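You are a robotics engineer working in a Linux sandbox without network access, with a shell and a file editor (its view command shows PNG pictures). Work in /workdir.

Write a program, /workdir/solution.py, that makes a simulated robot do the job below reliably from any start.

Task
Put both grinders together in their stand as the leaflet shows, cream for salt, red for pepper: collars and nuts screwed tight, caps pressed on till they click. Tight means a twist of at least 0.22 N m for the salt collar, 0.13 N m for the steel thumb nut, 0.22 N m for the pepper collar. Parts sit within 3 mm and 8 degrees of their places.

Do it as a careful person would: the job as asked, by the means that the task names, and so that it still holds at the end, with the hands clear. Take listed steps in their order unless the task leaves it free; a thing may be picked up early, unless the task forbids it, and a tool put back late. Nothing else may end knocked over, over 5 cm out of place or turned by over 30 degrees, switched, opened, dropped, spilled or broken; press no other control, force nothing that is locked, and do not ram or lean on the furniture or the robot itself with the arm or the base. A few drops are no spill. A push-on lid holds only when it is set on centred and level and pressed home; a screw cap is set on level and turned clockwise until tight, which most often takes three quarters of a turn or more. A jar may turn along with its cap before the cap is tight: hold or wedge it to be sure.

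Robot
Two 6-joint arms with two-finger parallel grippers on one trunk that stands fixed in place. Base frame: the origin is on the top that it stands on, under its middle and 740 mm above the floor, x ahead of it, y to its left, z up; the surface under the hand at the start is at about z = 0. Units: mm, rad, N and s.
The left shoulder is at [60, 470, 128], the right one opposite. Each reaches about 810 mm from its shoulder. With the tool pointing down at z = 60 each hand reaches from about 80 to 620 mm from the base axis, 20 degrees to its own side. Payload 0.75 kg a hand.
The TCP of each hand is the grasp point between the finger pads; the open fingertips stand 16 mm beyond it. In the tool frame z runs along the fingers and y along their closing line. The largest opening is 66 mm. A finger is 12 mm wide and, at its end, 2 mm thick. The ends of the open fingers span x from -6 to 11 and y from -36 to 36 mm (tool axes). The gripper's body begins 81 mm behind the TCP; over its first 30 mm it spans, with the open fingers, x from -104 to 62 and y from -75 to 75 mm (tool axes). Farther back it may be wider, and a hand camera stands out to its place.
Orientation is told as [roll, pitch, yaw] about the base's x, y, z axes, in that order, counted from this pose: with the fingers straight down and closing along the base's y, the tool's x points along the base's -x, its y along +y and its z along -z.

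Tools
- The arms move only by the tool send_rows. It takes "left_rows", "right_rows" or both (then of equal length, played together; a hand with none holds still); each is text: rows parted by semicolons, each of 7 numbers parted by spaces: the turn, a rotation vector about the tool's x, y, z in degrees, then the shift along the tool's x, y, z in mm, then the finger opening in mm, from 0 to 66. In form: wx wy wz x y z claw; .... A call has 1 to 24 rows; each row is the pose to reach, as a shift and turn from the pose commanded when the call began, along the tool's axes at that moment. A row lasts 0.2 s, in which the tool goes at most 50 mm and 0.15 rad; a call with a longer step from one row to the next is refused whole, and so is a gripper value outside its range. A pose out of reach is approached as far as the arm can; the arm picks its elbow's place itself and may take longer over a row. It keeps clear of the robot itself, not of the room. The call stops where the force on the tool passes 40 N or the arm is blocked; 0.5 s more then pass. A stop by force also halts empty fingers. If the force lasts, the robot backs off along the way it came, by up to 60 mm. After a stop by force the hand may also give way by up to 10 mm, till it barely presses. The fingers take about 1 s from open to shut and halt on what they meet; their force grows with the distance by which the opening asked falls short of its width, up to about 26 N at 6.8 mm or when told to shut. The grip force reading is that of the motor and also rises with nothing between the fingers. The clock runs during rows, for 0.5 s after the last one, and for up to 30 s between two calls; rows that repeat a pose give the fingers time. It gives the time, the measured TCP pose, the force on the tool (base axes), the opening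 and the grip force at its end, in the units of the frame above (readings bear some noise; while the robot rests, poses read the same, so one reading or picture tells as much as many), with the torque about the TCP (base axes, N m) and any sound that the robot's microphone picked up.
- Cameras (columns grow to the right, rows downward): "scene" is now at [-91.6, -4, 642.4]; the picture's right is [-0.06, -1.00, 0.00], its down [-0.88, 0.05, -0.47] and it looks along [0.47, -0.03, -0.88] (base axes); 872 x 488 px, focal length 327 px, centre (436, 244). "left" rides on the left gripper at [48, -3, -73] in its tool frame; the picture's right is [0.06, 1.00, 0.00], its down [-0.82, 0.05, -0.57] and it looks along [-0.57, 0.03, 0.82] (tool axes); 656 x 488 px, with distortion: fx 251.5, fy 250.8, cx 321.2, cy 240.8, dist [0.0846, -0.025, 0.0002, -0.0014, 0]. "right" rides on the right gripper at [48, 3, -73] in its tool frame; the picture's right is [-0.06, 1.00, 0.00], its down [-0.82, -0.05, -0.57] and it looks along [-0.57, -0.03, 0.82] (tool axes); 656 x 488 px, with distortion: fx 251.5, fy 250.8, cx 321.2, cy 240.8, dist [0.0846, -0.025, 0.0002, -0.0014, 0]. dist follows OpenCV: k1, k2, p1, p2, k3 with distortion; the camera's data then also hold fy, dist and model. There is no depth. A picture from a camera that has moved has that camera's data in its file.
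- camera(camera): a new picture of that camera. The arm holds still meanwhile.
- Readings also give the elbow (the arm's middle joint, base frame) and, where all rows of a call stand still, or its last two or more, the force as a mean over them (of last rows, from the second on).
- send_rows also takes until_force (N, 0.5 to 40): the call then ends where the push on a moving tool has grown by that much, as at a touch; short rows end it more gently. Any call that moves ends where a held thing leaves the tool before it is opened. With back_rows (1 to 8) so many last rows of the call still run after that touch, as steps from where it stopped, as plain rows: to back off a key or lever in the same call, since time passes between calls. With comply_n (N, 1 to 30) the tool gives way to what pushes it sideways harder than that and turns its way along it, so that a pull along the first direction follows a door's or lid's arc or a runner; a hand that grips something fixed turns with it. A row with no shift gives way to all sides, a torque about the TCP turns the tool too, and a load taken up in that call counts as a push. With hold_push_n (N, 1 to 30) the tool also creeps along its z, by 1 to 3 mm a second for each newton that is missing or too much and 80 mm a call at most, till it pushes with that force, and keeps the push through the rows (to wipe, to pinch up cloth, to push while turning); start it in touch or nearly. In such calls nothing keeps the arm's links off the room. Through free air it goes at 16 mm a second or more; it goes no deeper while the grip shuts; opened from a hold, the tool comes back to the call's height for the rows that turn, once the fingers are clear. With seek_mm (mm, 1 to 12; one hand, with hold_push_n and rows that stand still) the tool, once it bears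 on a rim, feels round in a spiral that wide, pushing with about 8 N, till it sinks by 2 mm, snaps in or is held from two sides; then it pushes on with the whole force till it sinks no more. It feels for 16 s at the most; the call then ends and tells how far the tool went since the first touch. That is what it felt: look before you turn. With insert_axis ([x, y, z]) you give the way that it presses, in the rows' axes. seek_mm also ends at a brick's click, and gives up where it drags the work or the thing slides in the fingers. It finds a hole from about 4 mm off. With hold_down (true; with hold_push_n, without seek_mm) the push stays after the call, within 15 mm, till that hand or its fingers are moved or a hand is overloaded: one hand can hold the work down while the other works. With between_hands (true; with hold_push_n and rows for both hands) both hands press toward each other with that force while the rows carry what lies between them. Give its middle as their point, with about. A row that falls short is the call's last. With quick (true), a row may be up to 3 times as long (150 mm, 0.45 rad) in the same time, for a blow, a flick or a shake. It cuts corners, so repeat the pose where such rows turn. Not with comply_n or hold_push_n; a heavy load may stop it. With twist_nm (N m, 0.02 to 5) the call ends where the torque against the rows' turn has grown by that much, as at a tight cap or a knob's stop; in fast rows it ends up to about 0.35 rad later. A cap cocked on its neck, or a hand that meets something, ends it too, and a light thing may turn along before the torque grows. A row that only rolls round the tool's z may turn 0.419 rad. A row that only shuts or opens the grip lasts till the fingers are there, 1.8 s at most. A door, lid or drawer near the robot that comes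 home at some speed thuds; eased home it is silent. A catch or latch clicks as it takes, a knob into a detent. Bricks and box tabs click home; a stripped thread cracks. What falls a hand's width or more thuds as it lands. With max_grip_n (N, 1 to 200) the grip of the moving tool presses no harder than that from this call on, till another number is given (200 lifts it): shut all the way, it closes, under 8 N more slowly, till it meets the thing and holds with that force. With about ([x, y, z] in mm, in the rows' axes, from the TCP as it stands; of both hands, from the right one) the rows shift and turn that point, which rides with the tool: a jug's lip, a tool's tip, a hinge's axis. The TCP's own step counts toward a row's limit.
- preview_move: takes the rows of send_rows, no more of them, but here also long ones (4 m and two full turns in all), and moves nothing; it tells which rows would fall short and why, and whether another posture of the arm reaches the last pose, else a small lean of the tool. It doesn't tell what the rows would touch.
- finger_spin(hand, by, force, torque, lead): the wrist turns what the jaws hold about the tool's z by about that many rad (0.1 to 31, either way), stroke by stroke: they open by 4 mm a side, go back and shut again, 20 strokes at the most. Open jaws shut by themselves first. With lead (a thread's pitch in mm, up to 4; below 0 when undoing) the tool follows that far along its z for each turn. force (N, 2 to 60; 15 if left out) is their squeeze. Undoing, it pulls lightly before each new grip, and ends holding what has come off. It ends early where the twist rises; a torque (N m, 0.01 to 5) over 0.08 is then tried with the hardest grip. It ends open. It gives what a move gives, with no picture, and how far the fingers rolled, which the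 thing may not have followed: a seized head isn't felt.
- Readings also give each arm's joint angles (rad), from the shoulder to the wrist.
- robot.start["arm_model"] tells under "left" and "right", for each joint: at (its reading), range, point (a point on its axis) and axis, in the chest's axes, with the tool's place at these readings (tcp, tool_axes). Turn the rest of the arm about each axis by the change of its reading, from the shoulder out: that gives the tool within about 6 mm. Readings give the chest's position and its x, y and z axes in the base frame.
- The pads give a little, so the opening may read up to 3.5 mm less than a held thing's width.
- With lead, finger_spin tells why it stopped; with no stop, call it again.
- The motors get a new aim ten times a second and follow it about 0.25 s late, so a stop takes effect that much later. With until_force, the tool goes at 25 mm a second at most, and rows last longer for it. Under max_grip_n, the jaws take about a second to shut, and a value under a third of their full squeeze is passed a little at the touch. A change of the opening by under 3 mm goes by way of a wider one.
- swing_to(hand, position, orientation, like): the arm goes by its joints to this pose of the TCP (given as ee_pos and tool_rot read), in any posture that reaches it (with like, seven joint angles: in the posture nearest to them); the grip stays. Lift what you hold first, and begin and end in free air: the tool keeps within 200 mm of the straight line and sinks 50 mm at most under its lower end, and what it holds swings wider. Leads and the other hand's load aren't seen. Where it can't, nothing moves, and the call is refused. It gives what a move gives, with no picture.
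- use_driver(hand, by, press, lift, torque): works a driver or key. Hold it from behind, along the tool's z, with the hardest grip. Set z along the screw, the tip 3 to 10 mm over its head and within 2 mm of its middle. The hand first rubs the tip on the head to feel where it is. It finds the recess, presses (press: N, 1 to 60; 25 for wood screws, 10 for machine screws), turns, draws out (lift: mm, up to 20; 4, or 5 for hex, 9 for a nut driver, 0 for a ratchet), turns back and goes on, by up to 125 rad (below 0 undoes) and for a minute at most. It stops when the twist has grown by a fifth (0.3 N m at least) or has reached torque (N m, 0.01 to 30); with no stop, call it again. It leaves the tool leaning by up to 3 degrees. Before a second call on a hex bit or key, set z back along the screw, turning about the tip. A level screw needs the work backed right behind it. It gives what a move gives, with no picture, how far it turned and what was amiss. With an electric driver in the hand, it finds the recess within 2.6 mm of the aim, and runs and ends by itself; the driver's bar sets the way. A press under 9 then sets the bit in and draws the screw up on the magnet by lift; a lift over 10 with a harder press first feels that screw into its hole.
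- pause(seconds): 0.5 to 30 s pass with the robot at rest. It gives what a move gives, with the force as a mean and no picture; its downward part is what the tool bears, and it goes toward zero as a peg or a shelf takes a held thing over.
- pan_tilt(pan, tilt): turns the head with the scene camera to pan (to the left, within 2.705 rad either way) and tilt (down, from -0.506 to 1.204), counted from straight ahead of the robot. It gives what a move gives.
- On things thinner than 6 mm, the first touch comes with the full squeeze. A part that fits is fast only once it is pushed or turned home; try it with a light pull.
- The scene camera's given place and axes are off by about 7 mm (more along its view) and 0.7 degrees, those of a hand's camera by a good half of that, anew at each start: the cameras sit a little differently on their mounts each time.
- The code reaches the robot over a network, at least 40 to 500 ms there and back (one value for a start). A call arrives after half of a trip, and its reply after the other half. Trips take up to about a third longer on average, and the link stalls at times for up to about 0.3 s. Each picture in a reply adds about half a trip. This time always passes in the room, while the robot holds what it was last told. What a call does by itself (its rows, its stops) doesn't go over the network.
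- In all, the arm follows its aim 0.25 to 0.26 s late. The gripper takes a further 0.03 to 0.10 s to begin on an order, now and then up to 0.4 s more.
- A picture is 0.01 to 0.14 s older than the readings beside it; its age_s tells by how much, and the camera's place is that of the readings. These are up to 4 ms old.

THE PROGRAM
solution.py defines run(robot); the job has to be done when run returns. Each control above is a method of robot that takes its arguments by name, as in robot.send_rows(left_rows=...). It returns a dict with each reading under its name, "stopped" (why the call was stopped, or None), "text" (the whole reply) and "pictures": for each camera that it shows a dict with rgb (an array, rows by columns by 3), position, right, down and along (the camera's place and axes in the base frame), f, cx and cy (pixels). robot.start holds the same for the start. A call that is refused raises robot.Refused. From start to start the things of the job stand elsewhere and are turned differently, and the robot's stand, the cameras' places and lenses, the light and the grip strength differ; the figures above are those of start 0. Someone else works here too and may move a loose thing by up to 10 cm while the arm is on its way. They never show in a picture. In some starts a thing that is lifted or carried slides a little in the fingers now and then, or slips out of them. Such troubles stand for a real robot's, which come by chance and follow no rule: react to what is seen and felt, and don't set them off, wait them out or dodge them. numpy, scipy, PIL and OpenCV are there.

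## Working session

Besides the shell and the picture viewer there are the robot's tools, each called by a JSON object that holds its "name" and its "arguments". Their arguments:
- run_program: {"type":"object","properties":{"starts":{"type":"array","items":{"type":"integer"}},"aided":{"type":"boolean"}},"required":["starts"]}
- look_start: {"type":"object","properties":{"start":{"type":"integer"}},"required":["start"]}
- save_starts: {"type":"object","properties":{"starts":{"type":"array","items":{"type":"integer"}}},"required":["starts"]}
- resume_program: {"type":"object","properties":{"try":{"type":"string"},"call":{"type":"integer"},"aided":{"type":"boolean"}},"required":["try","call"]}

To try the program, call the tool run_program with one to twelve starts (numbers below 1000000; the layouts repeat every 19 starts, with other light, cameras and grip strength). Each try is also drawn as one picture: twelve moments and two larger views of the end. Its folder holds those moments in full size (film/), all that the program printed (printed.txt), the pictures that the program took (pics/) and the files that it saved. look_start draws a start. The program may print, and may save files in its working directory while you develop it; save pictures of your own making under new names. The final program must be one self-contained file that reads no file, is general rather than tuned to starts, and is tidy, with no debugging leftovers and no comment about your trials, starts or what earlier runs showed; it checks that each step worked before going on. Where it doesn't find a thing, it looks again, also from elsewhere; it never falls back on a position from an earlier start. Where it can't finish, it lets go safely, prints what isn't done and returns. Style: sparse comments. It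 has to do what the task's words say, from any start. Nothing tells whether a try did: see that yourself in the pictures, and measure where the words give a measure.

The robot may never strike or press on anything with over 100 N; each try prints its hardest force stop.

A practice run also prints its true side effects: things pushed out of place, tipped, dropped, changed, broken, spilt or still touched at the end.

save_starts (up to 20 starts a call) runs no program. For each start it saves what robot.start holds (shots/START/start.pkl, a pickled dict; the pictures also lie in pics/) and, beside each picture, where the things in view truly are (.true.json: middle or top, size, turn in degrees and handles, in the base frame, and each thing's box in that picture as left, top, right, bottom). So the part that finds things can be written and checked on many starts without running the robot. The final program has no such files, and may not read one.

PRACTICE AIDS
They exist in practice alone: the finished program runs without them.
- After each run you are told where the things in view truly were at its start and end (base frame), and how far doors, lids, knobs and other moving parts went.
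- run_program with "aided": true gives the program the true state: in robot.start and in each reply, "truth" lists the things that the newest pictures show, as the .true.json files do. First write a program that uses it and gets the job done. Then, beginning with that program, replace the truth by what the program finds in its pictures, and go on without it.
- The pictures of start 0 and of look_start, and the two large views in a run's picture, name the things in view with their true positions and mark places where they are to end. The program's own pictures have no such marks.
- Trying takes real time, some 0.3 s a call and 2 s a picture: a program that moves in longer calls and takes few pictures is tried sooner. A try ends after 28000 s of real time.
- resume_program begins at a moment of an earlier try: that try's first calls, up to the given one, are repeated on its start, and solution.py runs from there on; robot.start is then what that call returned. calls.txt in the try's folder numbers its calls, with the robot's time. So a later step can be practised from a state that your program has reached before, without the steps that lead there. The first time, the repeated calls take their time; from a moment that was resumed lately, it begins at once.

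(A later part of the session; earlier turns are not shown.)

{"name": "run_program", "arguments": {"starts": [300,301,302,303,304,305,306,307,308,309]}}

```text
start 300: the program ran to its end; ended at 1254 s after 935 calls; force stops 0; side effects: none; picture: runs/033_start300/film.png
truly, at the start (base frame, mm): grinder stand middle [235.0, -10.0, 15.0], turned -80.0 degrees; rock salt jar middle [244.0, 320.0, 43.0], turned -90.0 degrees; jar seal middle [149.0, 319.0, 13.0], turned -90.0 degrees; ring burr middle [135.0, 161.0, 11.0], turned -90.0 degrees; cone burr middle [97.0, 201.0, 11.0], turned -90.0 degrees; salt twist head middle [245.0, 164.0, 21.0], turned -90.0 degrees; nylon washer middle [60.0, 241.0, 13.0], turned -90.0 degrees; peppercorn jar middle [250.0, -358.0, 43.0], turned -90.0 degrees; jar seal middle [155.0, -358.0, 13.0], turned -90.0 degrees; ring burr middle [140.0, -200.0, 11.0], turned -90.0 degrees; cone burr middle [102.0, -240.0, 11.0], turned -90.0 degrees; pepper twist head middle [250.0, -202.0, 21.0], turned -90.0 degrees; nylon washer middle [65.0, -280.0, 13.0], turned -90.0 degrees; salt collar middle [245.0, 242.0, 34.0], turned -90.0 degrees; steel thumb nut middle [59.0, 319.0, 10.0], turned -90.0 degrees; salt dust cap middle [160.0, 241.0, 15.0], turned -90.0 degrees
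truly, at the end (base frame, mm): grinder stand middle [236.0, -13.0, 15.0], turned -80.0 degrees; rock salt jar middle [235.0, 40.0, 51.0], turned 172.0 degrees; salt twist head middle [235.0, 40.0, 112.0], turned -123.0 degrees; peppercorn jar middle [253.0, -62.0, 51.0], turned -109.0 degrees; jar seal middle [253.0, -62.0, 76.0], turned -153.0 degrees; pepper twist head middle [252.0, -62.0, 112.0], turned -98.0 degrees; nylon washer middle [252.0, -62.0, 128.0], turned -101.0 degrees; salt collar middle [235.0, 40.0, 108.0], turned 1.0 degrees; salt dust cap middle [235.0, 40.0, 137.0], turned -101.0 degrees; pepper collar middle [253.0, -62.0, 108.0], turned 49.0 degrees; steel thumb nut middle [253.0, -62.0, 135.0], turned -110.0 degrees; pepper dust cap middle [252.0, -62.0, 137.0], turned -90.0 degrees; salt parts tray middle [155.0, 242.0, 6.0], turned -90.0 degrees; pepper parts tray middle [160.0, -283.0, 6.0], turned -89.0 degrees; grinder leaflet middle [465.0, -78.0, 133.0], turned -96.0 degrees; blue napkin middle [465.0, 555.0, 22.0], its own corners [[455.0, 601.0, 1.0], [364.0, 583.0, 27.0], [410.0, 517.0, 1.0], [545.0, 565.0, 31.0]], 25% lying open
The salt collar is tightened to about 0.33 N m.
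The pepper collar is tightened to about 0.33 N m.
The salt nut is tightened to about 0.24 N m.
The pepper nut is tightened to about 0.24 N m.
The salt grinder is assembled.
The pepper grinder is assembled.

start 301: the program ran to its end; ended at 1202 s after 977 calls; force stops 0; side effects: none; picture: runs/033_start301/film.png
truly, at the start (base frame, mm): grinder stand middle [180.0, -20.0, 15.0], turned -90.0 degrees; rock salt jar middle [243.0, 310.0, 43.0], turned -90.0 degrees; jar seal middle [148.0, 309.0, 13.0], turned -90.0 degrees; ring burr middle [134.0, 151.0, 11.0], turned -90.0 degrees; cone burr middle [95.0, 191.0, 11.0], turned -90.0 degrees; salt twist head middle [244.0, 154.0, 21.0], turned -90.0 degrees; nylon washer middle [58.0, 231.0, 13.0], turned -90.0 degrees; peppercorn jar middle [255.0, -341.0, 43.0], turned -90.0 degrees; jar seal middle [160.0, -342.0, 13.0], turned -90.0 degrees; ring burr middle [144.0, -184.0, 11.0], turned -90.0 degrees; cone burr middle [106.0, -224.0, 11.0], turned -90.0 degrees; pepper twist head middle [254.0, -185.0, 21.0], turned -90.0 degrees; nylon washer middle [69.0, -264.0, 13.0], turned -90.0 degrees; salt collar middle [243.0, 232.0, 34.0], turned -90.0 degrees; steel thumb nut middle [58.0, 309.0, 10.0], turned -90.0 degrees; salt dust cap middle [158.0, 231.0, 15.0], turned -90.0 degrees
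truly, at the end (base frame, mm): grinder stand middle [182.0, -19.0, 15.0], turned -90.0 degrees; rock salt jar middle [190.0, 33.0, 51.0], turned -138.0 degrees; salt twist head middle [190.0, 33.0, 112.0], turned -101.0 degrees; peppercorn jar middle [189.0, -71.0, 51.0], turned -120.0 degrees; jar seal middle [190.0, -71.0, 76.0], turned -152.0 degrees; pepper twist head middle [190.0, -70.0, 112.0], turned -148.0 degrees; nylon washer middle [190.0, -71.0, 128.0], turned -152.0 degrees; salt collar middle [190.0, 33.0, 108.0], turned 50.0 degrees; salt dust cap middle [190.0, 33.0, 137.0], turned -90.0 degrees; pepper collar middle [189.0, -71.0, 108.0], turned 36.0 degrees; steel thumb nut middle [189.0, -71.0, 135.0], turned -164.0 degrees; pepper dust cap middle [190.0, -70.0, 137.0], turned -90.0 degrees; salt parts tray middle [153.0, 231.0, 6.0], turned -90.0 degrees; pepper parts tray middle [164.0, -264.0, 6.0], turned -90.0 degrees; grinder leaflet middle [448.0, -44.0, 133.0], turned -82.0 degrees; blue napkin middle [465.0, 555.0, 22.0], its own corners [[455.0, 601.0, 1.0], [364.0, 583.0, 27.0], [410.0, 517.0, 1.0], [545.0, 565.0, 31.0]], 25% lying open
The salt collar is tightened to about 0.33 N m.
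The pepper collar is tightened to about 0.33 N m.
The salt nut is tightened to about 0.24 N m.
The pepper nut is tightened to about 0.24 N m.
The salt grinder is assembled.
The pepper grinder is assembled.

start 302: the program ran to its end; ended at 1370 s after 1058 calls; force stops 0; side effects: none; picture: runs/033_start302/film.png
truly, at the start (base frame, mm): grinder stand middle [233.0, -36.0, 15.0], turned -89.0 degrees; rock salt jar middle [250.0, 318.0, 43.0], turned -90.0 degrees; jar seal middle [155.0, 318.0, 13.0], turned -90.0 degrees; burr spring middle [65.0, 160.0, 9.0], turned -90.0 degrees; ring burr middle [140.0, 160.0, 11.0], turned -90.0 degrees; cone burr middle [102.0, 200.0, 11.0], turned -90.0 degrees; salt twist head middle [250.0, 162.0, 21.0], turned -90.0 degrees; nylon washer middle [65.0, 240.0, 13.0], turned -90.0 degrees; peppercorn jar middle [250.0, -358.0, 43.0], turned -90.0 degrees; jar seal middle [155.0, -358.0, 13.0], turned -90.0 degrees; burr spring middle [65.0, -200.0, 9.0], turned -90.0 degrees; ring burr middle [140.0, -200.0, 11.0], turned -90.0 degrees; cone burr middle [102.0, -240.0, 11.0], turned -90.0 degrees; pepper twist head middle [250.0, -202.0, 21.0], turned -90.0 degrees; nylon washer middle [65.0, -280.0, 13.0], turned -90.0 degrees; salt collar middle [250.0, 240.0, 34.0], turned -90.0 degrees
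truly, at the end (base frame, mm): grinder stand middle [234.0, -38.0, 15.0], turned -89.0 degrees; rock salt jar middle [241.0, 14.0, 51.0], turned 92.0 degrees; salt twist head middle [241.0, 14.0, 112.0], turned 101.0 degrees; peppercorn jar middle [243.0, -89.0, 51.0], turned -123.0 degrees; jar seal middle [242.0, -89.0, 76.0], turned -167.0 degrees; pepper twist head middle [243.0, -89.0, 112.0], turned 77.0 degrees; nylon washer middle [243.0, -89.0, 128.0], turned 136.0 degrees; salt collar middle [241.0, 14.0, 108.0], turned -79.0 degrees; salt dust cap middle [241.0, 14.0, 137.0], turned -87.0 degrees; pepper collar middle [243.0, -89.0, 108.0], turned 58.0 degrees; steel thumb nut middle [243.0, -89.0, 135.0], turned 130.0 degrees; pepper dust cap middle [241.0, -86.0, 139.0], turned -89.0 degrees; salt parts tray middle [160.0, 241.0, 6.0], turned -90.0 degrees; pepper parts tray middle [160.0, -281.0, 6.0], turned -90.0 degrees; grinder leaflet middle [487.0, -9.0, 133.0], turned -83.0 degrees; blue napkin middle [465.0, 555.0, 22.0], its own corners [[454.0, 601.0, 1.0], [363.0, 583.0, 27.0], [410.0, 517.0, 1.0], [544.0, 565.0, 31.0]], 25% lying open
The salt collar is tightened to about 0.33 N m.
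The pepper collar is tightened to about 0.33 N m.
The salt nut is tightened to about 0.24 N m.
The pepper nut is tightened to about 0.24 N m.
The salt grinder is assembled.
The pepper grinder is assembled.

start 303: the program ran to its end; ended at 1339 s after 1016 calls; force stops 0; side effects: none; picture: runs/033_start303/film.png
truly, at the start (base frame, mm): grinder stand middle [180.0, -20.0, 15.0], turned -90.0 degrees; rock salt jar middle [246.0, 301.0, 43.0], turned -94.0 degrees; jar seal middle [151.0, 308.0, 13.0], turned -94.0 degrees; ring burr middle [125.0, 152.0, 11.0], turned -94.0 degrees; cone burr middle [90.0, 194.0, 11.0], turned -94.0 degrees; salt twist head middle [234.0, 146.0, 21.0], turned -94.0 degrees; nylon washer middle [56.0, 237.0, 13.0], turned -94.0 degrees; peppercorn jar middle [244.0, -345.0, 43.0], turned -88.0 degrees; jar seal middle [149.0, -348.0, 13.0], turned -88.0 degrees; burr spring middle [55.0, -192.0, 9.0], turned -88.0 degrees; ring burr middle [130.0, -190.0, 11.0], turned -88.0 degrees; cone burr middle [93.0, -231.0, 11.0], turned -88.0 degrees; pepper twist head middle [240.0, -189.0, 21.0], turned -88.0 degrees; nylon washer middle [57.0, -272.0, 13.0], turned -88.0 degrees; salt collar middle [240.0, 224.0, 34.0], turned -94.0 degrees; steel thumb nut middle [61.0, 315.0, 10.0], turned -94.0 degrees
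truly, at the end (base frame, mm): grinder stand middle [181.0, -23.0, 15.0], turned -91.0 degrees; rock salt jar middle [189.0, 28.0, 51.0], turned -80.0 degrees; salt twist head middle [190.0, 28.0, 112.0], turned -22.0 degrees; peppercorn jar middle [188.0, -75.0, 51.0], turned -138.0 degrees; jar seal middle [188.0, -75.0, 76.0], turned 159.0 degrees; pepper twist head middle [188.0, -75.0, 112.0], turned -100.0 degrees; nylon washer middle [188.0, -75.0, 128.0], turned -104.0 degrees; salt collar middle [189.0, 28.0, 108.0], turned 106.0 degrees; salt dust cap middle [190.0, 28.0, 137.0], turned -94.0 degrees; pepper collar middle [188.0, -75.0, 108.0], turned 22.0 degrees; steel thumb nut middle [188.0, -75.0, 135.0], turned -109.0 degrees; pepper dust cap middle [188.0, -75.0, 137.0], turned -88.0 degrees; salt parts tray middle [150.0, 231.0, 6.0], turned -94.0 degrees; pepper parts tray middle [157.0, -274.0, 6.0], turned -87.0 degrees; grinder leaflet middle [492.0, -17.0, 133.0], turned -97.0 degrees; blue napkin middle [465.0, 555.0, 22.0], its own corners [[454.0, 601.0, 1.0], [363.0, 583.0, 27.0], [410.0, 517.0, 1.0], [544.0, 565.0, 31.0]], 25% lying open
The salt collar is tightened to about 0.33 N m.
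The pepper collar is tightened to about 0.33 N m.
The salt nut is tightened to about 0.24 N m.
The pepper nut is tightened to about 0.24 N m.
The salt grinder is assembled.
The pepper grinder is assembled.

start 304: the program ran to its end; ended at 1264 s after 974 calls; force stops 0; side effects: none; picture: runs/033_start304/film.png
truly, at the start (base frame, mm): grinder stand middle [167.0, -5.0, 15.0], turned -93.0 degrees; rock salt jar middle [243.0, 328.0, 43.0], turned -88.0 degrees; jar seal middle [148.0, 325.0, 13.0], turned -88.0 degrees; ring burr middle [137.0, 167.0, 11.0], turned -88.0 degrees; cone burr middle [98.0, 206.0, 11.0], turned -88.0 degrees; salt twist head middle [247.0, 172.0, 21.0], turned -88.0 degrees; nylon washer middle [60.0, 245.0, 13.0], turned -88.0 degrees; peppercorn jar middle [247.0, -349.0, 43.0], turned -91.0 degrees; jar seal middle [152.0, -347.0, 13.0], turned -91.0 degrees; ring burr middle [139.0, -189.0, 11.0], turned -91.0 degrees; cone burr middle [101.0, -228.0, 11.0], turned -91.0 degrees; pepper twist head middle [249.0, -193.0, 21.0], turned -91.0 degrees; nylon washer middle [63.0, -268.0, 13.0], turned -91.0 degrees; salt collar middle [245.0, 250.0, 34.0], turned -88.0 degrees; steel thumb nut middle [58.0, 323.0, 10.0], turned -88.0 degrees; salt dust cap middle [160.0, 247.0, 15.0], turned -88.0 degrees
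truly, at the end (base frame, mm): grinder stand middle [167.0, -8.0, 15.0], turned -94.0 degrees; rock salt jar middle [178.0, 44.0, 51.0], turned 28.0 degrees; salt twist head middle [178.0, 44.0, 112.0], turned 47.0 degrees; peppercorn jar middle [171.0, -60.0, 51.0], turned -3.0 degrees; jar seal middle [172.0, -60.0, 76.0], turned -93.0 degrees; pepper twist head middle [171.0, -60.0, 112.0], turned 116.0 degrees; nylon washer middle [170.0, -61.0, 128.0], turned 122.0 degrees; salt collar middle [178.0, 44.0, 108.0], turned -142.0 degrees; salt dust cap middle [178.0, 44.0, 137.0], turned -88.0 degrees; pepper collar middle [171.0, -60.0, 108.0], turned 154.0 degrees; steel thumb nut middle [171.0, -60.0, 135.0], turned 103.0 degrees; pepper dust cap middle [171.0, -60.0, 137.0], turned -90.0 degrees; salt parts tray middle [155.0, 248.0, 6.0], turned -89.0 degrees; pepper parts tray middle [158.0, -270.0, 6.0], turned -91.0 degrees; grinder leaflet middle [488.0, -116.0, 133.0], turned -75.0 degrees; blue napkin middle [465.0, 555.0, 22.0], its own corners [[455.0, 601.0, 1.0], [364.0, 583.0, 27.0], [410.0, 517.0, 1.0], [545.0, 565.0, 31.0]], 25% lying open
The salt collar is tightened to about 0.33 N m.
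The pepper collar is tightened to about 0.33 N m.
The salt nut is tightened to about 0.24 N m.
The pepper nut is tightened to about 0.24 N m.
The salt grinder is assembled.
The pepper grinder is assembled.

start 305: the program ran to its end; ended at 1425 s after 1056 calls; force stops 0; side effects: none; picture: runs/033_start305/film.png
truly, at the start (base frame, mm): grinder stand middle [204.0, -29.0, 15.0], turned -79.0 degrees; rock salt jar middle [250.0, 318.0, 43.0], turned -90.0 degrees; jar seal middle [155.0, 318.0, 13.0], turned -90.0 degrees; burr spring middle [65.0, 160.0, 9.0], turned -90.0 degrees; ring burr middle [140.0, 160.0, 11.0], turned -90.0 degrees; cone burr middle [102.0, 200.0, 11.0], turned -90.0 degrees; salt twist head middle [250.0, 162.0, 21.0], turned -90.0 degrees; nylon washer middle [65.0, 240.0, 13.0], turned -90.0 degrees; peppercorn jar middle [250.0, -358.0, 43.0], turned -90.0 degrees; jar seal middle [155.0, -358.0, 13.0], turned -90.0 degrees; burr spring middle [65.0, -200.0, 9.0], turned -90.0 degrees; ring burr middle [140.0, -200.0, 11.0], turned -90.0 degrees; cone burr middle [102.0, -240.0, 11.0], turned -90.0 degrees; pepper twist head middle [250.0, -202.0, 21.0], turned -90.0 degrees; nylon washer middle [65.0, -280.0, 13.0], turned -90.0 degrees; salt collar middle [250.0, 240.0, 34.0], turned -90.0 degrees
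truly, at the end (base frame, mm): grinder stand middle [204.0, -33.0, 15.0], turned -80.0 degrees; rock salt jar middle [202.0, 19.0, 51.0], turned -129.0 degrees; salt twist head middle [202.0, 18.0, 112.0], turned -116.0 degrees; peppercorn jar middle [220.0, -83.0, 51.0], turned 163.0 degrees; jar seal middle [220.0, -84.0, 76.0], turned 117.0 degrees; pepper twist head middle [220.0, -83.0, 112.0], turned -114.0 degrees; nylon washer middle [220.0, -83.0, 128.0], turned -149.0 degrees; salt collar middle [202.0, 19.0, 108.0], turned 61.0 degrees; salt dust cap middle [202.0, 18.0, 137.0], turned -89.0 degrees; pepper collar middle [220.0, -83.0, 108.0], turned -38.0 degrees; steel thumb nut middle [220.0, -83.0, 135.0], turned -162.0 degrees; pepper dust cap middle [220.0, -83.0, 137.0], turned -90.0 degrees; salt parts tray middle [160.0, 240.0, 6.0], turned -90.0 degrees; pepper parts tray middle [160.0, -280.0, 6.0], turned -90.0 degrees; grinder leaflet middle [492.0, -31.0, 133.0], turned -97.0 degrees; blue napkin middle [465.0, 555.0, 22.0], its own corners [[455.0, 601.0, 1.0], [364.0, 583.0, 27.0], [410.0, 517.0, 1.0], [545.0, 565.0, 31.0]], 25% lying open
The salt collar is tightened to about 0.33 N m.
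The pepper collar is tightened to about 0.33 N m.
The salt nut is tightened to about 0.20 N m.
The pepper nut is tightened to about 0.24 N m.
The salt grinder is assembled.
The pepper grinder is assembled.

start 306: the program ran to its end; ended at 1219 s after 1047 calls; force stops 1, the hardest at 45 N; side effects: none; picture: runs/033_start306/film.png
truly, at the start (base frame, mm): grinder stand middle [195.0, -18.0, 15.0], turned -106.0 degrees; rock salt jar middle [250.0, 318.0, 43.0], turned -90.0 degrees; jar seal middle [155.0, 318.0, 13.0], turned -90.0 degrees; burr spring middle [65.0, 160.0, 9.0], turned -90.0 degrees; ring burr middle [140.0, 160.0, 11.0], turned -90.0 degrees; cone burr middle [102.0, 200.0, 11.0], turned -90.0 degrees; salt twist head middle [250.0, 162.0, 21.0], turned -90.0 degrees; nylon washer middle [65.0, 240.0, 13.0], turned -90.0 degrees; peppercorn jar middle [250.0, -353.0, 43.0], turned -90.0 degrees; jar seal middle [155.0, -353.0, 13.0], turned -90.0 degrees; ring burr middle [140.0, -195.0, 11.0], turned -90.0 degrees; cone burr middle [102.0, -235.0, 11.0], turned -90.0 degrees; pepper twist head middle [250.0, -197.0, 21.0], turned -90.0 degrees; nylon washer middle [65.0, -274.0, 13.0], turned -90.0 degrees; salt collar middle [250.0, 240.0, 34.0], turned -90.0 degrees; steel thumb nut middle [65.0, 318.0, 10.0], turned -90.0 degrees
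truly, at the end (base frame, mm): grinder stand middle [196.0, -23.0, 15.0], turned -107.0 degrees; rock salt jar middle [218.0, 25.0, 51.0], turned 66.0 degrees; salt twist head middle [218.0, 25.0, 112.0], turned 86.0 degrees; peppercorn jar middle [189.0, -75.0, 51.0], turned -147.0 degrees; jar seal middle [189.0, -75.0, 76.0], turned 167.0 degrees; pepper twist head middle [189.0, -75.0, 112.0], turned -109.0 degrees; nylon washer middle [189.0, -75.0, 128.0], turned -105.0 degrees; salt collar middle [218.0, 25.0, 108.0], turned -92.0 degrees; salt dust cap middle [218.0, 25.0, 137.0], turned -90.0 degrees; pepper collar middle [189.0, -75.0, 108.0], turned 11.0 degrees; steel thumb nut middle [189.0, -75.0, 135.0], turned -123.0 degrees; pepper dust cap middle [189.0, -75.0, 137.0], turned -90.0 degrees; salt parts tray middle [157.0, 236.0, 6.0], turned -91.0 degrees; pepper parts tray middle [160.0, -276.0, 6.0], turned -90.0 degrees; grinder leaflet middle [522.0, -73.0, 133.0], turned -109.0 degrees; blue napkin middle [465.0, 555.0, 22.0], its own corners [[454.0, 601.0, 1.0], [363.0, 583.0, 27.0], [410.0, 517.0, 1.0], [544.0, 565.0, 31.0]], 25% lying open
At the salt collar: the left arm was stopped.
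The salt collar is tightened to about 0.33 N m.
The pepper collar is tightened to about 0.33 N m.
The salt nut is tightened to about 0.24 N m.
The pepper nut is tightened to about 0.24 N m.
The salt grinder is assembled.
The pepper grinder is assembled.

start 307: the program ran to its end; ended at 1285 s after 971 calls; force stops 0; side effects: none; picture: runs/033_start307/film.png
truly, at the start (base frame, mm): grinder stand middle [174.0, -14.0, 15.0], turned -77.0 degrees; rock salt jar middle [247.0, 322.0, 43.0], turned -88.0 degrees; jar seal middle [152.0, 319.0, 13.0], turned -88.0 degrees; ring burr middle [142.0, 160.0, 11.0], turned -88.0 degrees; cone burr middle [103.0, 199.0, 11.0], turned -88.0 degrees; salt twist head middle [252.0, 166.0, 21.0], turned -88.0 degrees; nylon washer middle [65.0, 237.0, 13.0], turned -88.0 degrees; peppercorn jar middle [235.0, -353.0, 43.0], turned -90.0 degrees; jar seal middle [140.0, -354.0, 13.0], turned -90.0 degrees; ring burr middle [124.0, -196.0, 11.0], turned -90.0 degrees; cone burr middle [86.0, -236.0, 11.0], turned -90.0 degrees; pepper twist head middle [234.0, -197.0, 21.0], turned -90.0 degrees; nylon washer middle [50.0, -277.0, 13.0], turned -90.0 degrees; salt collar middle [250.0, 244.0, 34.0], turned -88.0 degrees; steel thumb nut middle [62.0, 315.0, 10.0], turned -88.0 degrees; salt dust cap middle [165.0, 241.0, 15.0], turned -88.0 degrees
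truly, at the end (base frame, mm): grinder stand middle [176.0, -22.0, 15.0], turned -79.0 degrees; rock salt jar middle [174.0, 30.0, 51.0], turned 42.0 degrees; salt twist head middle [174.0, 30.0, 112.0], turned -161.0 degrees; peppercorn jar middle [195.0, -71.0, 51.0], turned 115.0 degrees; jar seal middle [194.0, -72.0, 76.0], turned 56.0 degrees; pepper twist head middle [195.0, -70.0, 112.0], turned -95.0 degrees; nylon washer middle [195.0, -70.0, 128.0], turned -95.0 degrees; salt collar middle [174.0, 30.0, 108.0], turned -130.0 degrees; salt dust cap middle [174.0, 30.0, 137.0], turned -89.0 degrees; pepper collar middle [195.0, -71.0, 108.0], turned -84.0 degrees; steel thumb nut middle [195.0, -71.0, 135.0], turned -105.0 degrees; pepper dust cap middle [195.0, -70.0, 137.0], turned -90.0 degrees; salt parts tray middle [160.0, 242.0, 6.0], turned -88.0 degrees; pepper parts tray middle [145.0, -277.0, 6.0], turned -89.0 degrees; grinder leaflet middle [507.0, -101.0, 133.0], turned -108.0 degrees; blue napkin middle [465.0, 555.0, 22.0], its own corners [[454.0, 601.0, 1.0], [363.0, 583.0, 27.0], [410.0, 517.0, 1.0], [544.0, 565.0, 31.0]], 25% lying open
The salt collar is tightened to about 0.33 N m.
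The pepper collar is tightened to about 0.33 N m.
The salt nut is tightened to about 0.23 N m.
The pepper nut is tightened to about 0.24 N m.
The salt grinder is assembled.
The pepper grinder is assembled.

start 308: the program ran to its end; ended at 1609 s after 971 calls; force stops 0; side effects: none; picture: runs/033_start308/film.png
truly, at the start (base frame, mm): grinder stand middle [187.0, -7.0, 15.0], turned -96.0 degrees; rock salt jar middle [250.0, 318.0, 43.0], turned -90.0 degrees; jar seal middle [155.0, 318.0, 13.0], turned -90.0 degrees; burr spring middle [65.0, 160.0, 9.0], turned -90.0 degrees; ring burr middle [140.0, 160.0, 11.0], turned -90.0 degrees; cone burr middle [102.0, 200.0, 11.0], turned -90.0 degrees; salt twist head middle [250.0, 162.0, 21.0], turned -90.0 degrees; nylon washer middle [65.0, 240.0, 13.0], turned -90.0 degrees; peppercorn jar middle [236.0, -349.0, 43.0], turned -92.0 degrees; jar seal middle [141.0, -346.0, 13.0], turned -92.0 degrees; burr spring middle [56.0, -185.0, 9.0], turned -92.0 degrees; ring burr middle [131.0, -187.0, 11.0], turned -92.0 degrees; cone burr middle [92.0, -226.0, 11.0], turned -92.0 degrees; pepper twist head middle [241.0, -193.0, 21.0], turned -92.0 degrees; nylon washer middle [53.0, -265.0, 13.0], turned -92.0 degrees; salt collar middle [250.0, 240.0, 34.0], turned -90.0 degrees
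truly, at the end (base frame, mm): grinder stand middle [191.0, -12.0, 15.0], turned -98.0 degrees; rock salt jar middle [206.0, 38.0, 51.0], turned 61.0 degrees; salt twist head middle [206.0, 38.0, 112.0], turned -143.0 degrees; peppercorn jar middle [192.0, -64.0, 51.0], turned 122.0 degrees; jar seal middle [192.0, -64.0, 76.0], turned 78.0 degrees; pepper twist head middle [193.0, -64.0, 112.0], turned -118.0 degrees; nylon washer middle [192.0, -64.0, 128.0], turned -113.0 degrees; salt collar middle [206.0, 38.0, 108.0], turned -109.0 degrees; salt dust cap middle [206.0, 38.0, 137.0], turned -89.0 degrees; pepper collar middle [192.0, -64.0, 108.0], turned -78.0 degrees; steel thumb nut middle [192.0, -64.0, 135.0], turned -133.0 degrees; pepper dust cap middle [193.0, -64.0, 137.0], turned -91.0 degrees; salt parts tray middle [160.0, 242.0, 6.0], turned -90.0 degrees; pepper parts tray middle [148.0, -268.0, 6.0], turned -92.0 degrees; grinder leaflet middle [536.0, -37.0, 133.0], turned -76.0 degrees; blue napkin middle [465.0, 555.0, 22.0], its own corners [[455.0, 601.0, 1.0], [364.0, 583.0, 27.0], [410.0, 517.0, 1.0], [545.0, 565.0, 31.0]], 25% lying open
The salt collar is tightened to about 0.33 N m.
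The pepper collar is tightened to about 0.33 N m.
The salt nut is tightened to about 0.24 N m.
The pepper nut is tightened to about 0.24 N m.
The salt grinder is assembled.
The pepper grinder is assembled.

start 309: the program ran to its end; ended at 1631 s after 1011 calls; force stops 0; side effects: none; picture: runs/033_start309/film.png
truly, at the start (base frame, mm): grinder stand middle [192.0, -17.0, 15.0], turned -95.0 degrees; rock salt jar middle [241.0, 309.0, 43.0], turned -93.0 degrees; jar seal middle [146.0, 314.0, 13.0], turned -93.0 degrees; burr spring middle [47.0, 162.0, 9.0], turned -93.0 degrees; ring burr middle [122.0, 157.0, 11.0], turned -93.0 degrees; cone burr middle [86.0, 200.0, 11.0], turned -93.0 degrees; salt twist head middle [232.0, 153.0, 21.0], turned -93.0 degrees; nylon washer middle [52.0, 242.0, 13.0], turned -93.0 degrees; peppercorn jar middle [243.0, -355.0, 43.0], turned -94.0 degrees; jar seal middle [148.0, -348.0, 13.0], turned -94.0 degrees; burr spring middle [69.0, -185.0, 9.0], turned -94.0 degrees; ring burr middle [144.0, -190.0, 11.0], turned -94.0 degrees; cone burr middle [103.0, -227.0, 11.0], turned -94.0 degrees; pepper twist head middle [253.0, -199.0, 21.0], turned -94.0 degrees; nylon washer middle [64.0, -264.0, 13.0], turned -94.0 degrees; salt collar middle [236.0, 231.0, 34.0], turned -93.0 degrees
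truly, at the end (base frame, mm): grinder stand middle [192.0, -23.0, 15.0], turned -96.0 degrees; rock salt jar middle [205.0, 27.0, 51.0], turned 173.0 degrees; salt twist head middle [205.0, 28.0, 112.0], turned -162.0 degrees; peppercorn jar middle [195.0, -75.0, 51.0], turned 61.0 degrees; jar seal middle [195.0, -74.0, 76.0], turned 16.0 degrees; pepper twist head middle [196.0, -75.0, 112.0], turned -102.0 degrees; nylon washer middle [196.0, -75.0, 128.0], turned -99.0 degrees; salt collar middle [205.0, 27.0, 108.0], turned 2.0 degrees; salt dust cap middle [205.0, 28.0, 137.0], turned -93.0 degrees; pepper collar middle [195.0, -75.0, 108.0], turned -125.0 degrees; steel thumb nut middle [195.0, -75.0, 135.0], turned -105.0 degrees; pepper dust cap middle [196.0, -75.0, 137.0], turned -97.0 degrees; salt parts tray middle [147.0, 238.0, 6.0], turned -94.0 degrees; pepper parts tray middle [158.0, -271.0, 6.0], turned -94.0 degrees; grinder leaflet middle [459.0, -59.0, 133.0], turned -79.0 degrees; blue napkin middle [465.0, 555.0, 22.0], its own corners [[455.0, 601.0, 1.0], [364.0, 583.0, 27.0], [410.0, 517.0, 1.0], [545.0, 565.0, 31.0]], 25% lying open
The salt collar is tightened to about 0.33 N m.
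The pepper collar is tightened to about 0.33 N m.
The salt nut is tightened to about 0.24 N m.
The pepper nut is tightened to about 0.24 N m.
The salt grinder is assembled.
The pepper grinder is assembled.
```

```bash
cd /workdir; ls runs/033_start302 runs/033_start302/film; head -c 600 runs/033_start302/calls.txt; for s in 300 301 302 303 304 305 306 307 308 309; do echo "== $s"; grep -n -i -E "heard|click|snap" runs/033_start$s/calls.txt | cut -c1-160 | tail -6; done; tail -45 runs/033_start302/calls.txt | cut -c1-220
```

```text
runs/033_start302:
calls.txt
film
film.png
pics
printed.txt
solution.py

runs/033_start302/film:
00_0s.png
01_41s.png
02_112s.png
03_157s.png
04_217s.png
05_336s.png
06_465s.png
07_708s.png
08_828s.png
09_971s.png
10_1193s.png
11_1370s.png
1 2.4 s swing_to
2 2.5 s camera
3 4.5 s swing_to
4 4.7 s camera
5 10.2 s send_rows
6 10.4 s camera
7 12.4 s send_rows
8 12.6 s camera
9 15.9 s send_rows
10 16.1 s camera
11 19.3 s send_rows
12 19.5 s camera
13 23.0 s send_rows
14 23.1 s camera
15 25.5 s send_rows
16 25.7 s camera
17 28.1 s send_rows
18 28.3 s camera
19 30.8 s send_rows
20 30.9 s camera
21 33.5 s send_rows
22 35.0 s send_rows
23 35.2 s camera
24 37.2 s send_rows
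25 37.4 s camera
26 40.7 s send_rows
27 40.8 s camera
28 44.1 s send_rows
29 44.3 s camera
30 47.7 s send_rows
31 47.9 s camera
32 50.3 s send_rows
33 50.5 s camera
34 == 300
== 301
== 302
== 303
== 304
== 305
== 306
== 307
== 308
== 309
1014 1321.4 s send_rows
1015 1322.3 s send_rows
1016 1323.2 s send_rows
1017 1324.3 s send_rows
1018 1325.3 s send_rows
1019 1326.3 s swing_to
1020 1327.4 s send_rows
1021 1327.5 s camera
1022 1331.0 s send_rows
1023 1331.2 s preview_move
1024 1332.9 s send_rows
1025 1333.1 s camera
1026 1334.7 s send_rows
1027 1335.6 s send_rows
1028 1337.4 s send_rows
1029 1337.6 s camera
1030 1340.8 s send_rows
1031 1341.0 s camera
1032 1343.1 s send_rows
1033 1344.0 s send_rows
1034 1344.2 s camera
1035 1345.2 s send_rows
1036 1346.1 s send_rows
1037 1347.0 s send_rows
1038 1347.9 s send_rows
1039 1349.0 s send_rows
1040 1350.0 s send_rows
1041 1351.0 s swing_to
1042 1352.0 s send_rows
1043 1353.3 s send_rows
1044 1354.4 s send_rows
1045 1354.6 s camera
1046 1356.3 s send_rows
1047 1357.7 s send_rows
1048 1358.7 s send_rows
1049 1359.7 s send_rows
1050 1360.8 s send_rows
1051 1361.9 s send_rows
1052 1363.0 s send_rows
1053 1364.1 s send_rows
1054 1365.2 s send_rows
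1055 1366.1 s swing_to
1056 1367.2 s send_rows
1057 1367.3 s camera
1058 1370.3 s send_rows
```

View /workdir/runs/033_start302/film.png

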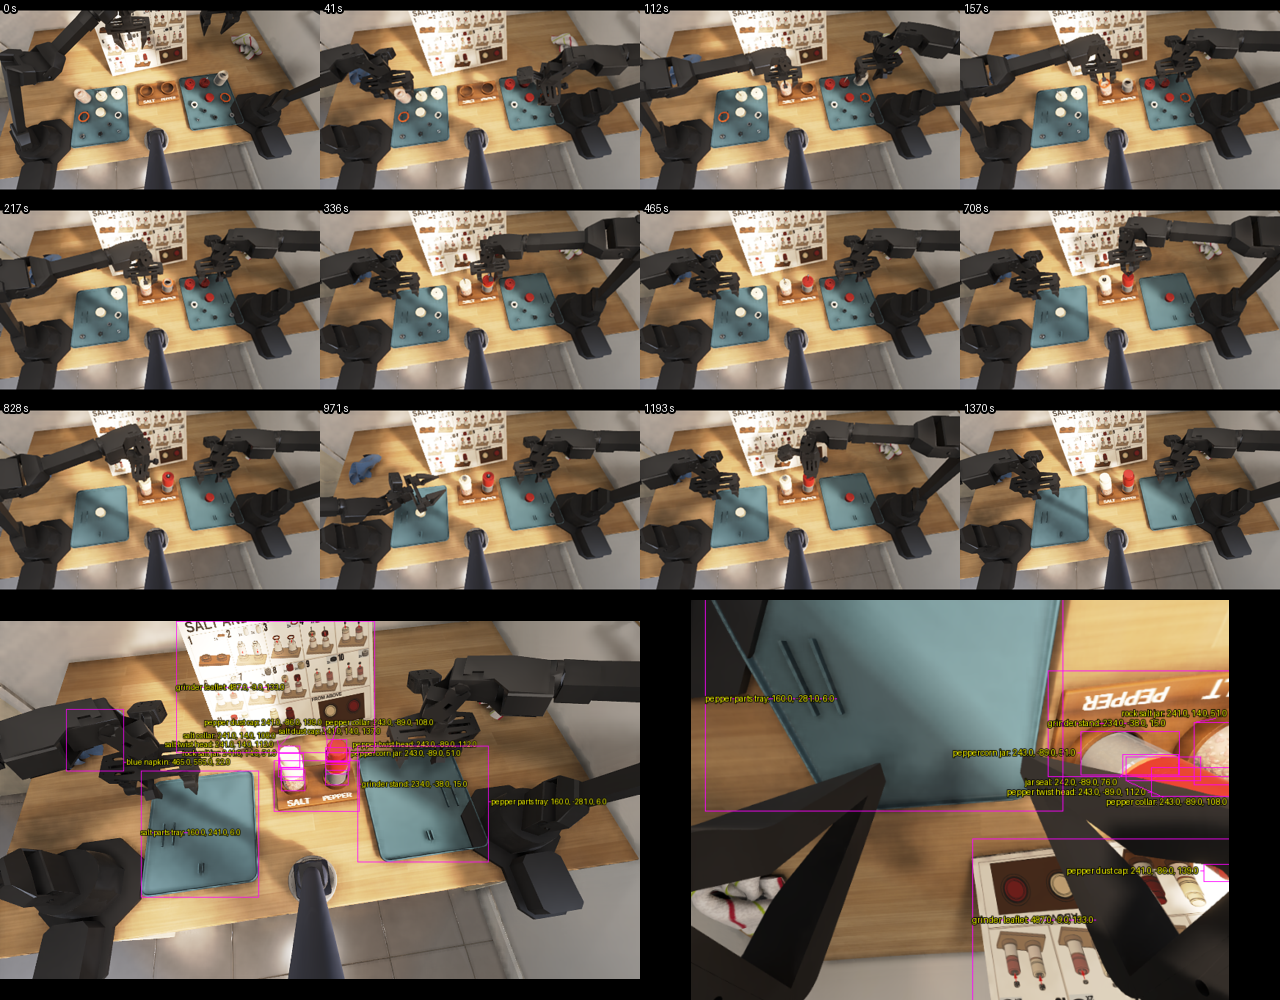

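```bash
cd /workdir; ls runs/033_start302/pics/*.png | tail -12; cat dev/raw.py; F=$(ls runs/033_start302/pics/*.png | tail -8); python3 dev/raw.py 4 200,100,470,370 $F; for s in runs/029_start*; do echo "== $s"; awk '/CK saltcapdown|pick salt cap/{p=1} p' $s/notes.txt | grep -E "SOUND|press|measure|MISHAP|peck" | sed -e 's/  */ /g' | cut -c1-130; done
```

```text
runs/033_start302/pics/897_right.png
runs/033_start302/pics/908_right.png
runs/033_start302/pics/916_right.png
runs/033_start302/pics/927_right.png
runs/033_start302/pics/936_right.png
runs/033_start302/pics/945_right.png
runs/033_start302/pics/955_right.png
runs/033_start302/pics/963_right.png
runs/033_start302/pics/971_right.png
runs/033_start302/pics/979_right.png
runs/033_start302/pics/989_right.png
runs/033_start302/pics/997_right.png
import sys,cv2,numpy as np,glob
# raw.py cols x0,y0,x1,y1 files...
cols=int(sys.argv[1]); x0,y0,x1,y1=map(int,sys.argv[2].split(','))
T=[]
for f in sys.argv[3:]:
    im=cv2.imread(f)[y0:y1,x0:x1]; w=1500//cols; im=cv2.resize(im,(w,int(w*im.shape[0]/im.shape[1])),interpolation=cv2.INTER_CUBIC)
    cv2.putText(im,f.split('_start')[-1].replace('pics/',''),(3,14),0,.5,(0,255,255),1); T.append(im)
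while len(T)%cols: T.append(T[0]*0)
cv2.imwrite('pics/a.png',np.vstack([np.hstack(T[i:i+cols]) for i in range(0,len(T),cols)]))
== runs/029_start211
== runs/029_start212
1500 peck cap [ 0.8 -0.3 115.9] rest 117
1501 SOUND ['heard: snap']
1507 measure salt cap [ 0.6 0.1 115.0] ax[1.0 0.1] 0.71 group 0.49 [0.0 0.0 0.0] seat 114
1531 peck cap [ 0.3 0.8 114.6] rest 117
1532 SOUND ['heard: snap']
1539 measure pepper cap [ 0.2 0.1 113.8] ax[ 0.3 -0.2] 0.78 group 0.59 [ 0.0 0.0 -1.6] seat 114
== runs/029_start213
1438 SOUND ['heard: snap']
1438 peck cap [ 1.3 -0.4 113.9] rest 117
1443 measure salt cap [ 0.4 0.0 113.7] ax[-0.2 0.2] 0.75 group 0.58 [ 1.6 0.0 -2.4] seat 114
1471 SOUND ['heard: snap']
1471 peck cap [ 0.8 0.5 113.5] rest 117
1476 measure pepper cap [ 0.1 0.0 113.3] ax[-0.5 0.0] 0.77 group 0.62 [ 0.8 0.0 -3.2] seat 114
== runs/029_start215
1281 peck cap [ -1.3 -1.4 117.8] rest 117
1288 measure salt cap [ -0.9 -0.8 114.7] ax[0.6 1.7] 0.53 group 0.47 [ 0.0 0.0 -3.2] seat 114
1296 press 12 [ 3.6 -0.3 138.4] [ 0.8 -0.2 11.0] False
1298 press 20 [ 4.5 -1.0 137.8] [-0.2 1.8 17.7] False
1299 SOUND ['heard: snap']
1299 press 26 [ 6.1 0.3 135.4] [ 0.4 -0.5 26.4] True
1301 measure salt cap [ 0.2 -0.1 114.3] ax[0.2 0.4] 0.80 group 0.60 [ 0.8 0.8 -1.6] seat 114
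1322 peck cap [ -0.2 0.4 117.8] rest 117
1324 SOUND ['heard: snap']
1330 measure pepper cap [ -0.1 0.1 114.1] ax[ 0.1 -0.2] 0.69 group 0.56 [ 0.8 0.0 -3.2] seat 114
== runs/029_start217
== runs/029_start218
1084 SOUND ['heard: snap']
1084 peck cap [ 0.1 -0.1 114.0] rest 117
1088 measure salt cap [ 0.3 0.1 113.9] ax[0.1 0.3] 0.62 group 0.52 [-0.8 -0.8 -1.6] seat 114
1106 peck cap [ -0.1 0.8 114.6] rest 117
1108 SOUND ['heard: snap']
1111 measure pepper cap [ 0.0 -0.1 113.8] ax[0.6 0.9] 0.51 group 0.40 [-0.8 0.0 -2.4] seat 114
== runs/029_start220
1550 peck cap [ 0.3 0.7 117.8] rest 117
1551 SOUND ['heard: snap']
1560 measure salt cap [ 0.1 -0.1 114.0] ax[-0.4 0.4] 0.71 group 0.55 [ 1.6 0.8 -3.2] seat 114
1586 SOUND ['heard: snap']
1586 peck cap [ -0.1 0.3 113.9] rest 117
1591 measure pepper cap [ -0.0 -0.2 113.9] ax[-0.8 0.6] 0.75 group 0.61 [ 0.0 0.0 -4.8] seat 114
== runs/029_start221
1218 SOUND ['heard: snap']
1218 peck cap [ 0.4 0.1 114.1] rest 117
1222 measure salt cap [ 0.3 0.0 113.7] ax[-0.3 0.2] 0.77 group 0.60 [ 0.8 0.0 -2.4] seat 114
1242 peck cap [ 0.6 0.8 114.4] rest 117
1243 SOUND ['heard: snap']
1249 measure pepper cap [ 0.2 0.1 113.9] ax[-0.2 -0.2] 0.75 group 0.57 [ 0.8 0.0 -2.4] seat 114
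== runs/029_start223
1205 peck cap [ 0.5 -0.4 115.1] rest 117
1206 SOUND ['heard: snap']
1213 measure salt cap [ 0.9 0.6 114.5] ax[1.0 0.5] 0.74 group 0.49 [0.0 0.0 0.0] seat 114
1234 peck cap [ 1.0 0.9 117.3] rest 117
1240 measure pepper cap [ 0.2 -0.1 115.7] ax[ 0.2 -0.0] 0.75 group 0.48 [-0.8 0.0 0.8] seat 114
1246 SOUND ['heard: snap']
1246 press 12 [ 3.4 -0.5 135.8] [-0.9 -0.5 11.1] True
1248 measure pepper cap [ -0.1 -0.0 114.0] ax[0.5 0.1] 0.75 group 0.61 [ 0.0 0.0 -2.4] seat 114
== runs/029_start224
1282 peck cap [ 0.5 0.1 115.3] rest 117
1283 SOUND ['heard: snap']
1289 measure salt cap [ 0.3 0.1 114.1] ax[0.4 0.4] 0.73 group 0.50 [ 0.0 0.0 -0.8] seat 114
1310 peck cap [ 0.6 0.7 114.2] rest 117
1312 SOUND ['heard: snap']
1317 measure pepper cap [ 0.2 0.1 113.4] ax[ 0.1 -0.1] 0.63 group 0.48 [ 0.8 0.0 -3.2] seat 114
== runs/029_start76
1253 peck cap [ -0.2 -0.6 115.1] rest 117
1254 SOUND ['heard: snap']
1261 measure salt cap [ -0.1 -0.1 114.0] ax[-0.1 0.2] 0.71 group 0.63 [ 0.0 -0.8 -3.2] seat 114
1282 peck cap [ 0.4 0.8 114.3] rest 117
1283 SOUND ['heard: snap']
1288 measure pepper cap [ 0.2 0.1 113.7] ax[0.2 0.1] 0.75 group 0.56 [ 0.0 0.8 -1.6] seat 114
== runs/029_start77
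1376 peck cap [ 0.7 -0.8 115.4] rest 117
1377 SOUND ['heard: snap']
1382 measure salt cap [ 0.3 -0.2 114.3] ax[0.1 0.4] 0.78 group 0.61 [ 0.0 0.0 -1.6] seat 114
1404 peck cap [ 0.2 0.7 114.5] rest 117
1405 SOUND ['heard: snap']
1411 measure pepper cap [ 0.1 -0.1 113.2] ax[ 0.2 -0.0] 0.75 group 0.59 [ 0.0 0.8 -3.2] seat 114
```

View /workdir/pics/a.png

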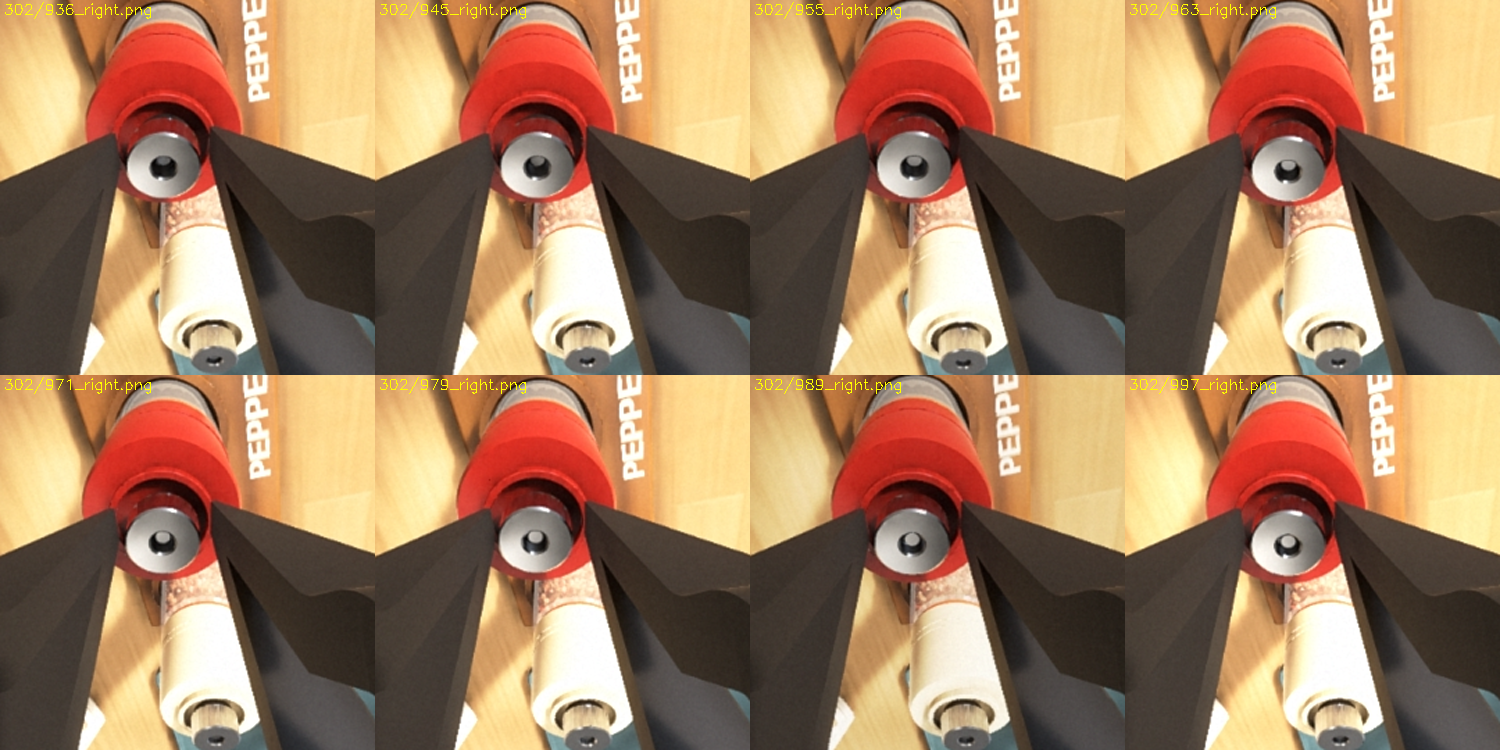

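```bash
cd /workdir; F=$(ls runs/033_start302/pics/10[2-9]?_*.png); echo $F; python3 dev/raw.py 4 170,80,490,400 $F; for s in 300 301 303 304 305 306 307 308 309; do echo -n "$s: "; tail -42 runs/033_start$s/calls.txt | awk '{c=substr($4,1,2); printf "%s", (c=="se"?".":c=="ca"?"C":c=="sw"?"w":"p")}'; echo; done; grep -h -c "press 31" runs/02*/notes.txt | paste -sd' '; grep -h "press 31" runs/02*/notes.txt
```

```text
runs/033_start302/pics/1021_right.png runs/033_start302/pics/1023_right.png runs/033_start302/pics/1030_left.png runs/033_start302/pics/1048_right.png runs/033_start302/pics/1052_left.png runs/033_start302/pics/1056_left.png runs/033_start302/pics/1058_left.png runs/033_start302/pics/1061_left.png runs/033_start302/pics/1072_left.png runs/033_start302/pics/1081_left.png runs/033_start302/pics/1085_right.png runs/033_start302/pics/1089_right.png runs/033_start302/pics/1091_right.png runs/033_start302/pics/1094_right.png
300: ....w...C.....w.C.p.Cp...C.C..C.....w...C.
301: ..C.C..C......w...C.p.C...C.C..C....w...C.
303: C.C..C....w...C.p.Cp...C.C..C.......w...C.
304: ..C.C..C.....w...C.p.C....C.C..C....w...C.
305: w...C.p.C...C.C..C.......w...C........w.C.
306: ..C.C..C.....w...C.p.C...C.C..C.....w...C.
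307: .C.C..C......w...C.p.C...C.C..C.....w...C.
308: .C..C.......w...C.p.C...C.C..C......w...C.
309: ...C.p.C...C.C..C.........w...C.......w.C.
0 0 0 0 0 0 0 0 0 0 0 0 0 0 0 0 0 0 0 0 0 0 0 0 0 0 0 0 0 0 0 0 0 0 0 0 0 0 0 0 0 0 0 0 0 0 0 0 0 0 0 0 0 0 0 0 0 0 0 0 0
```

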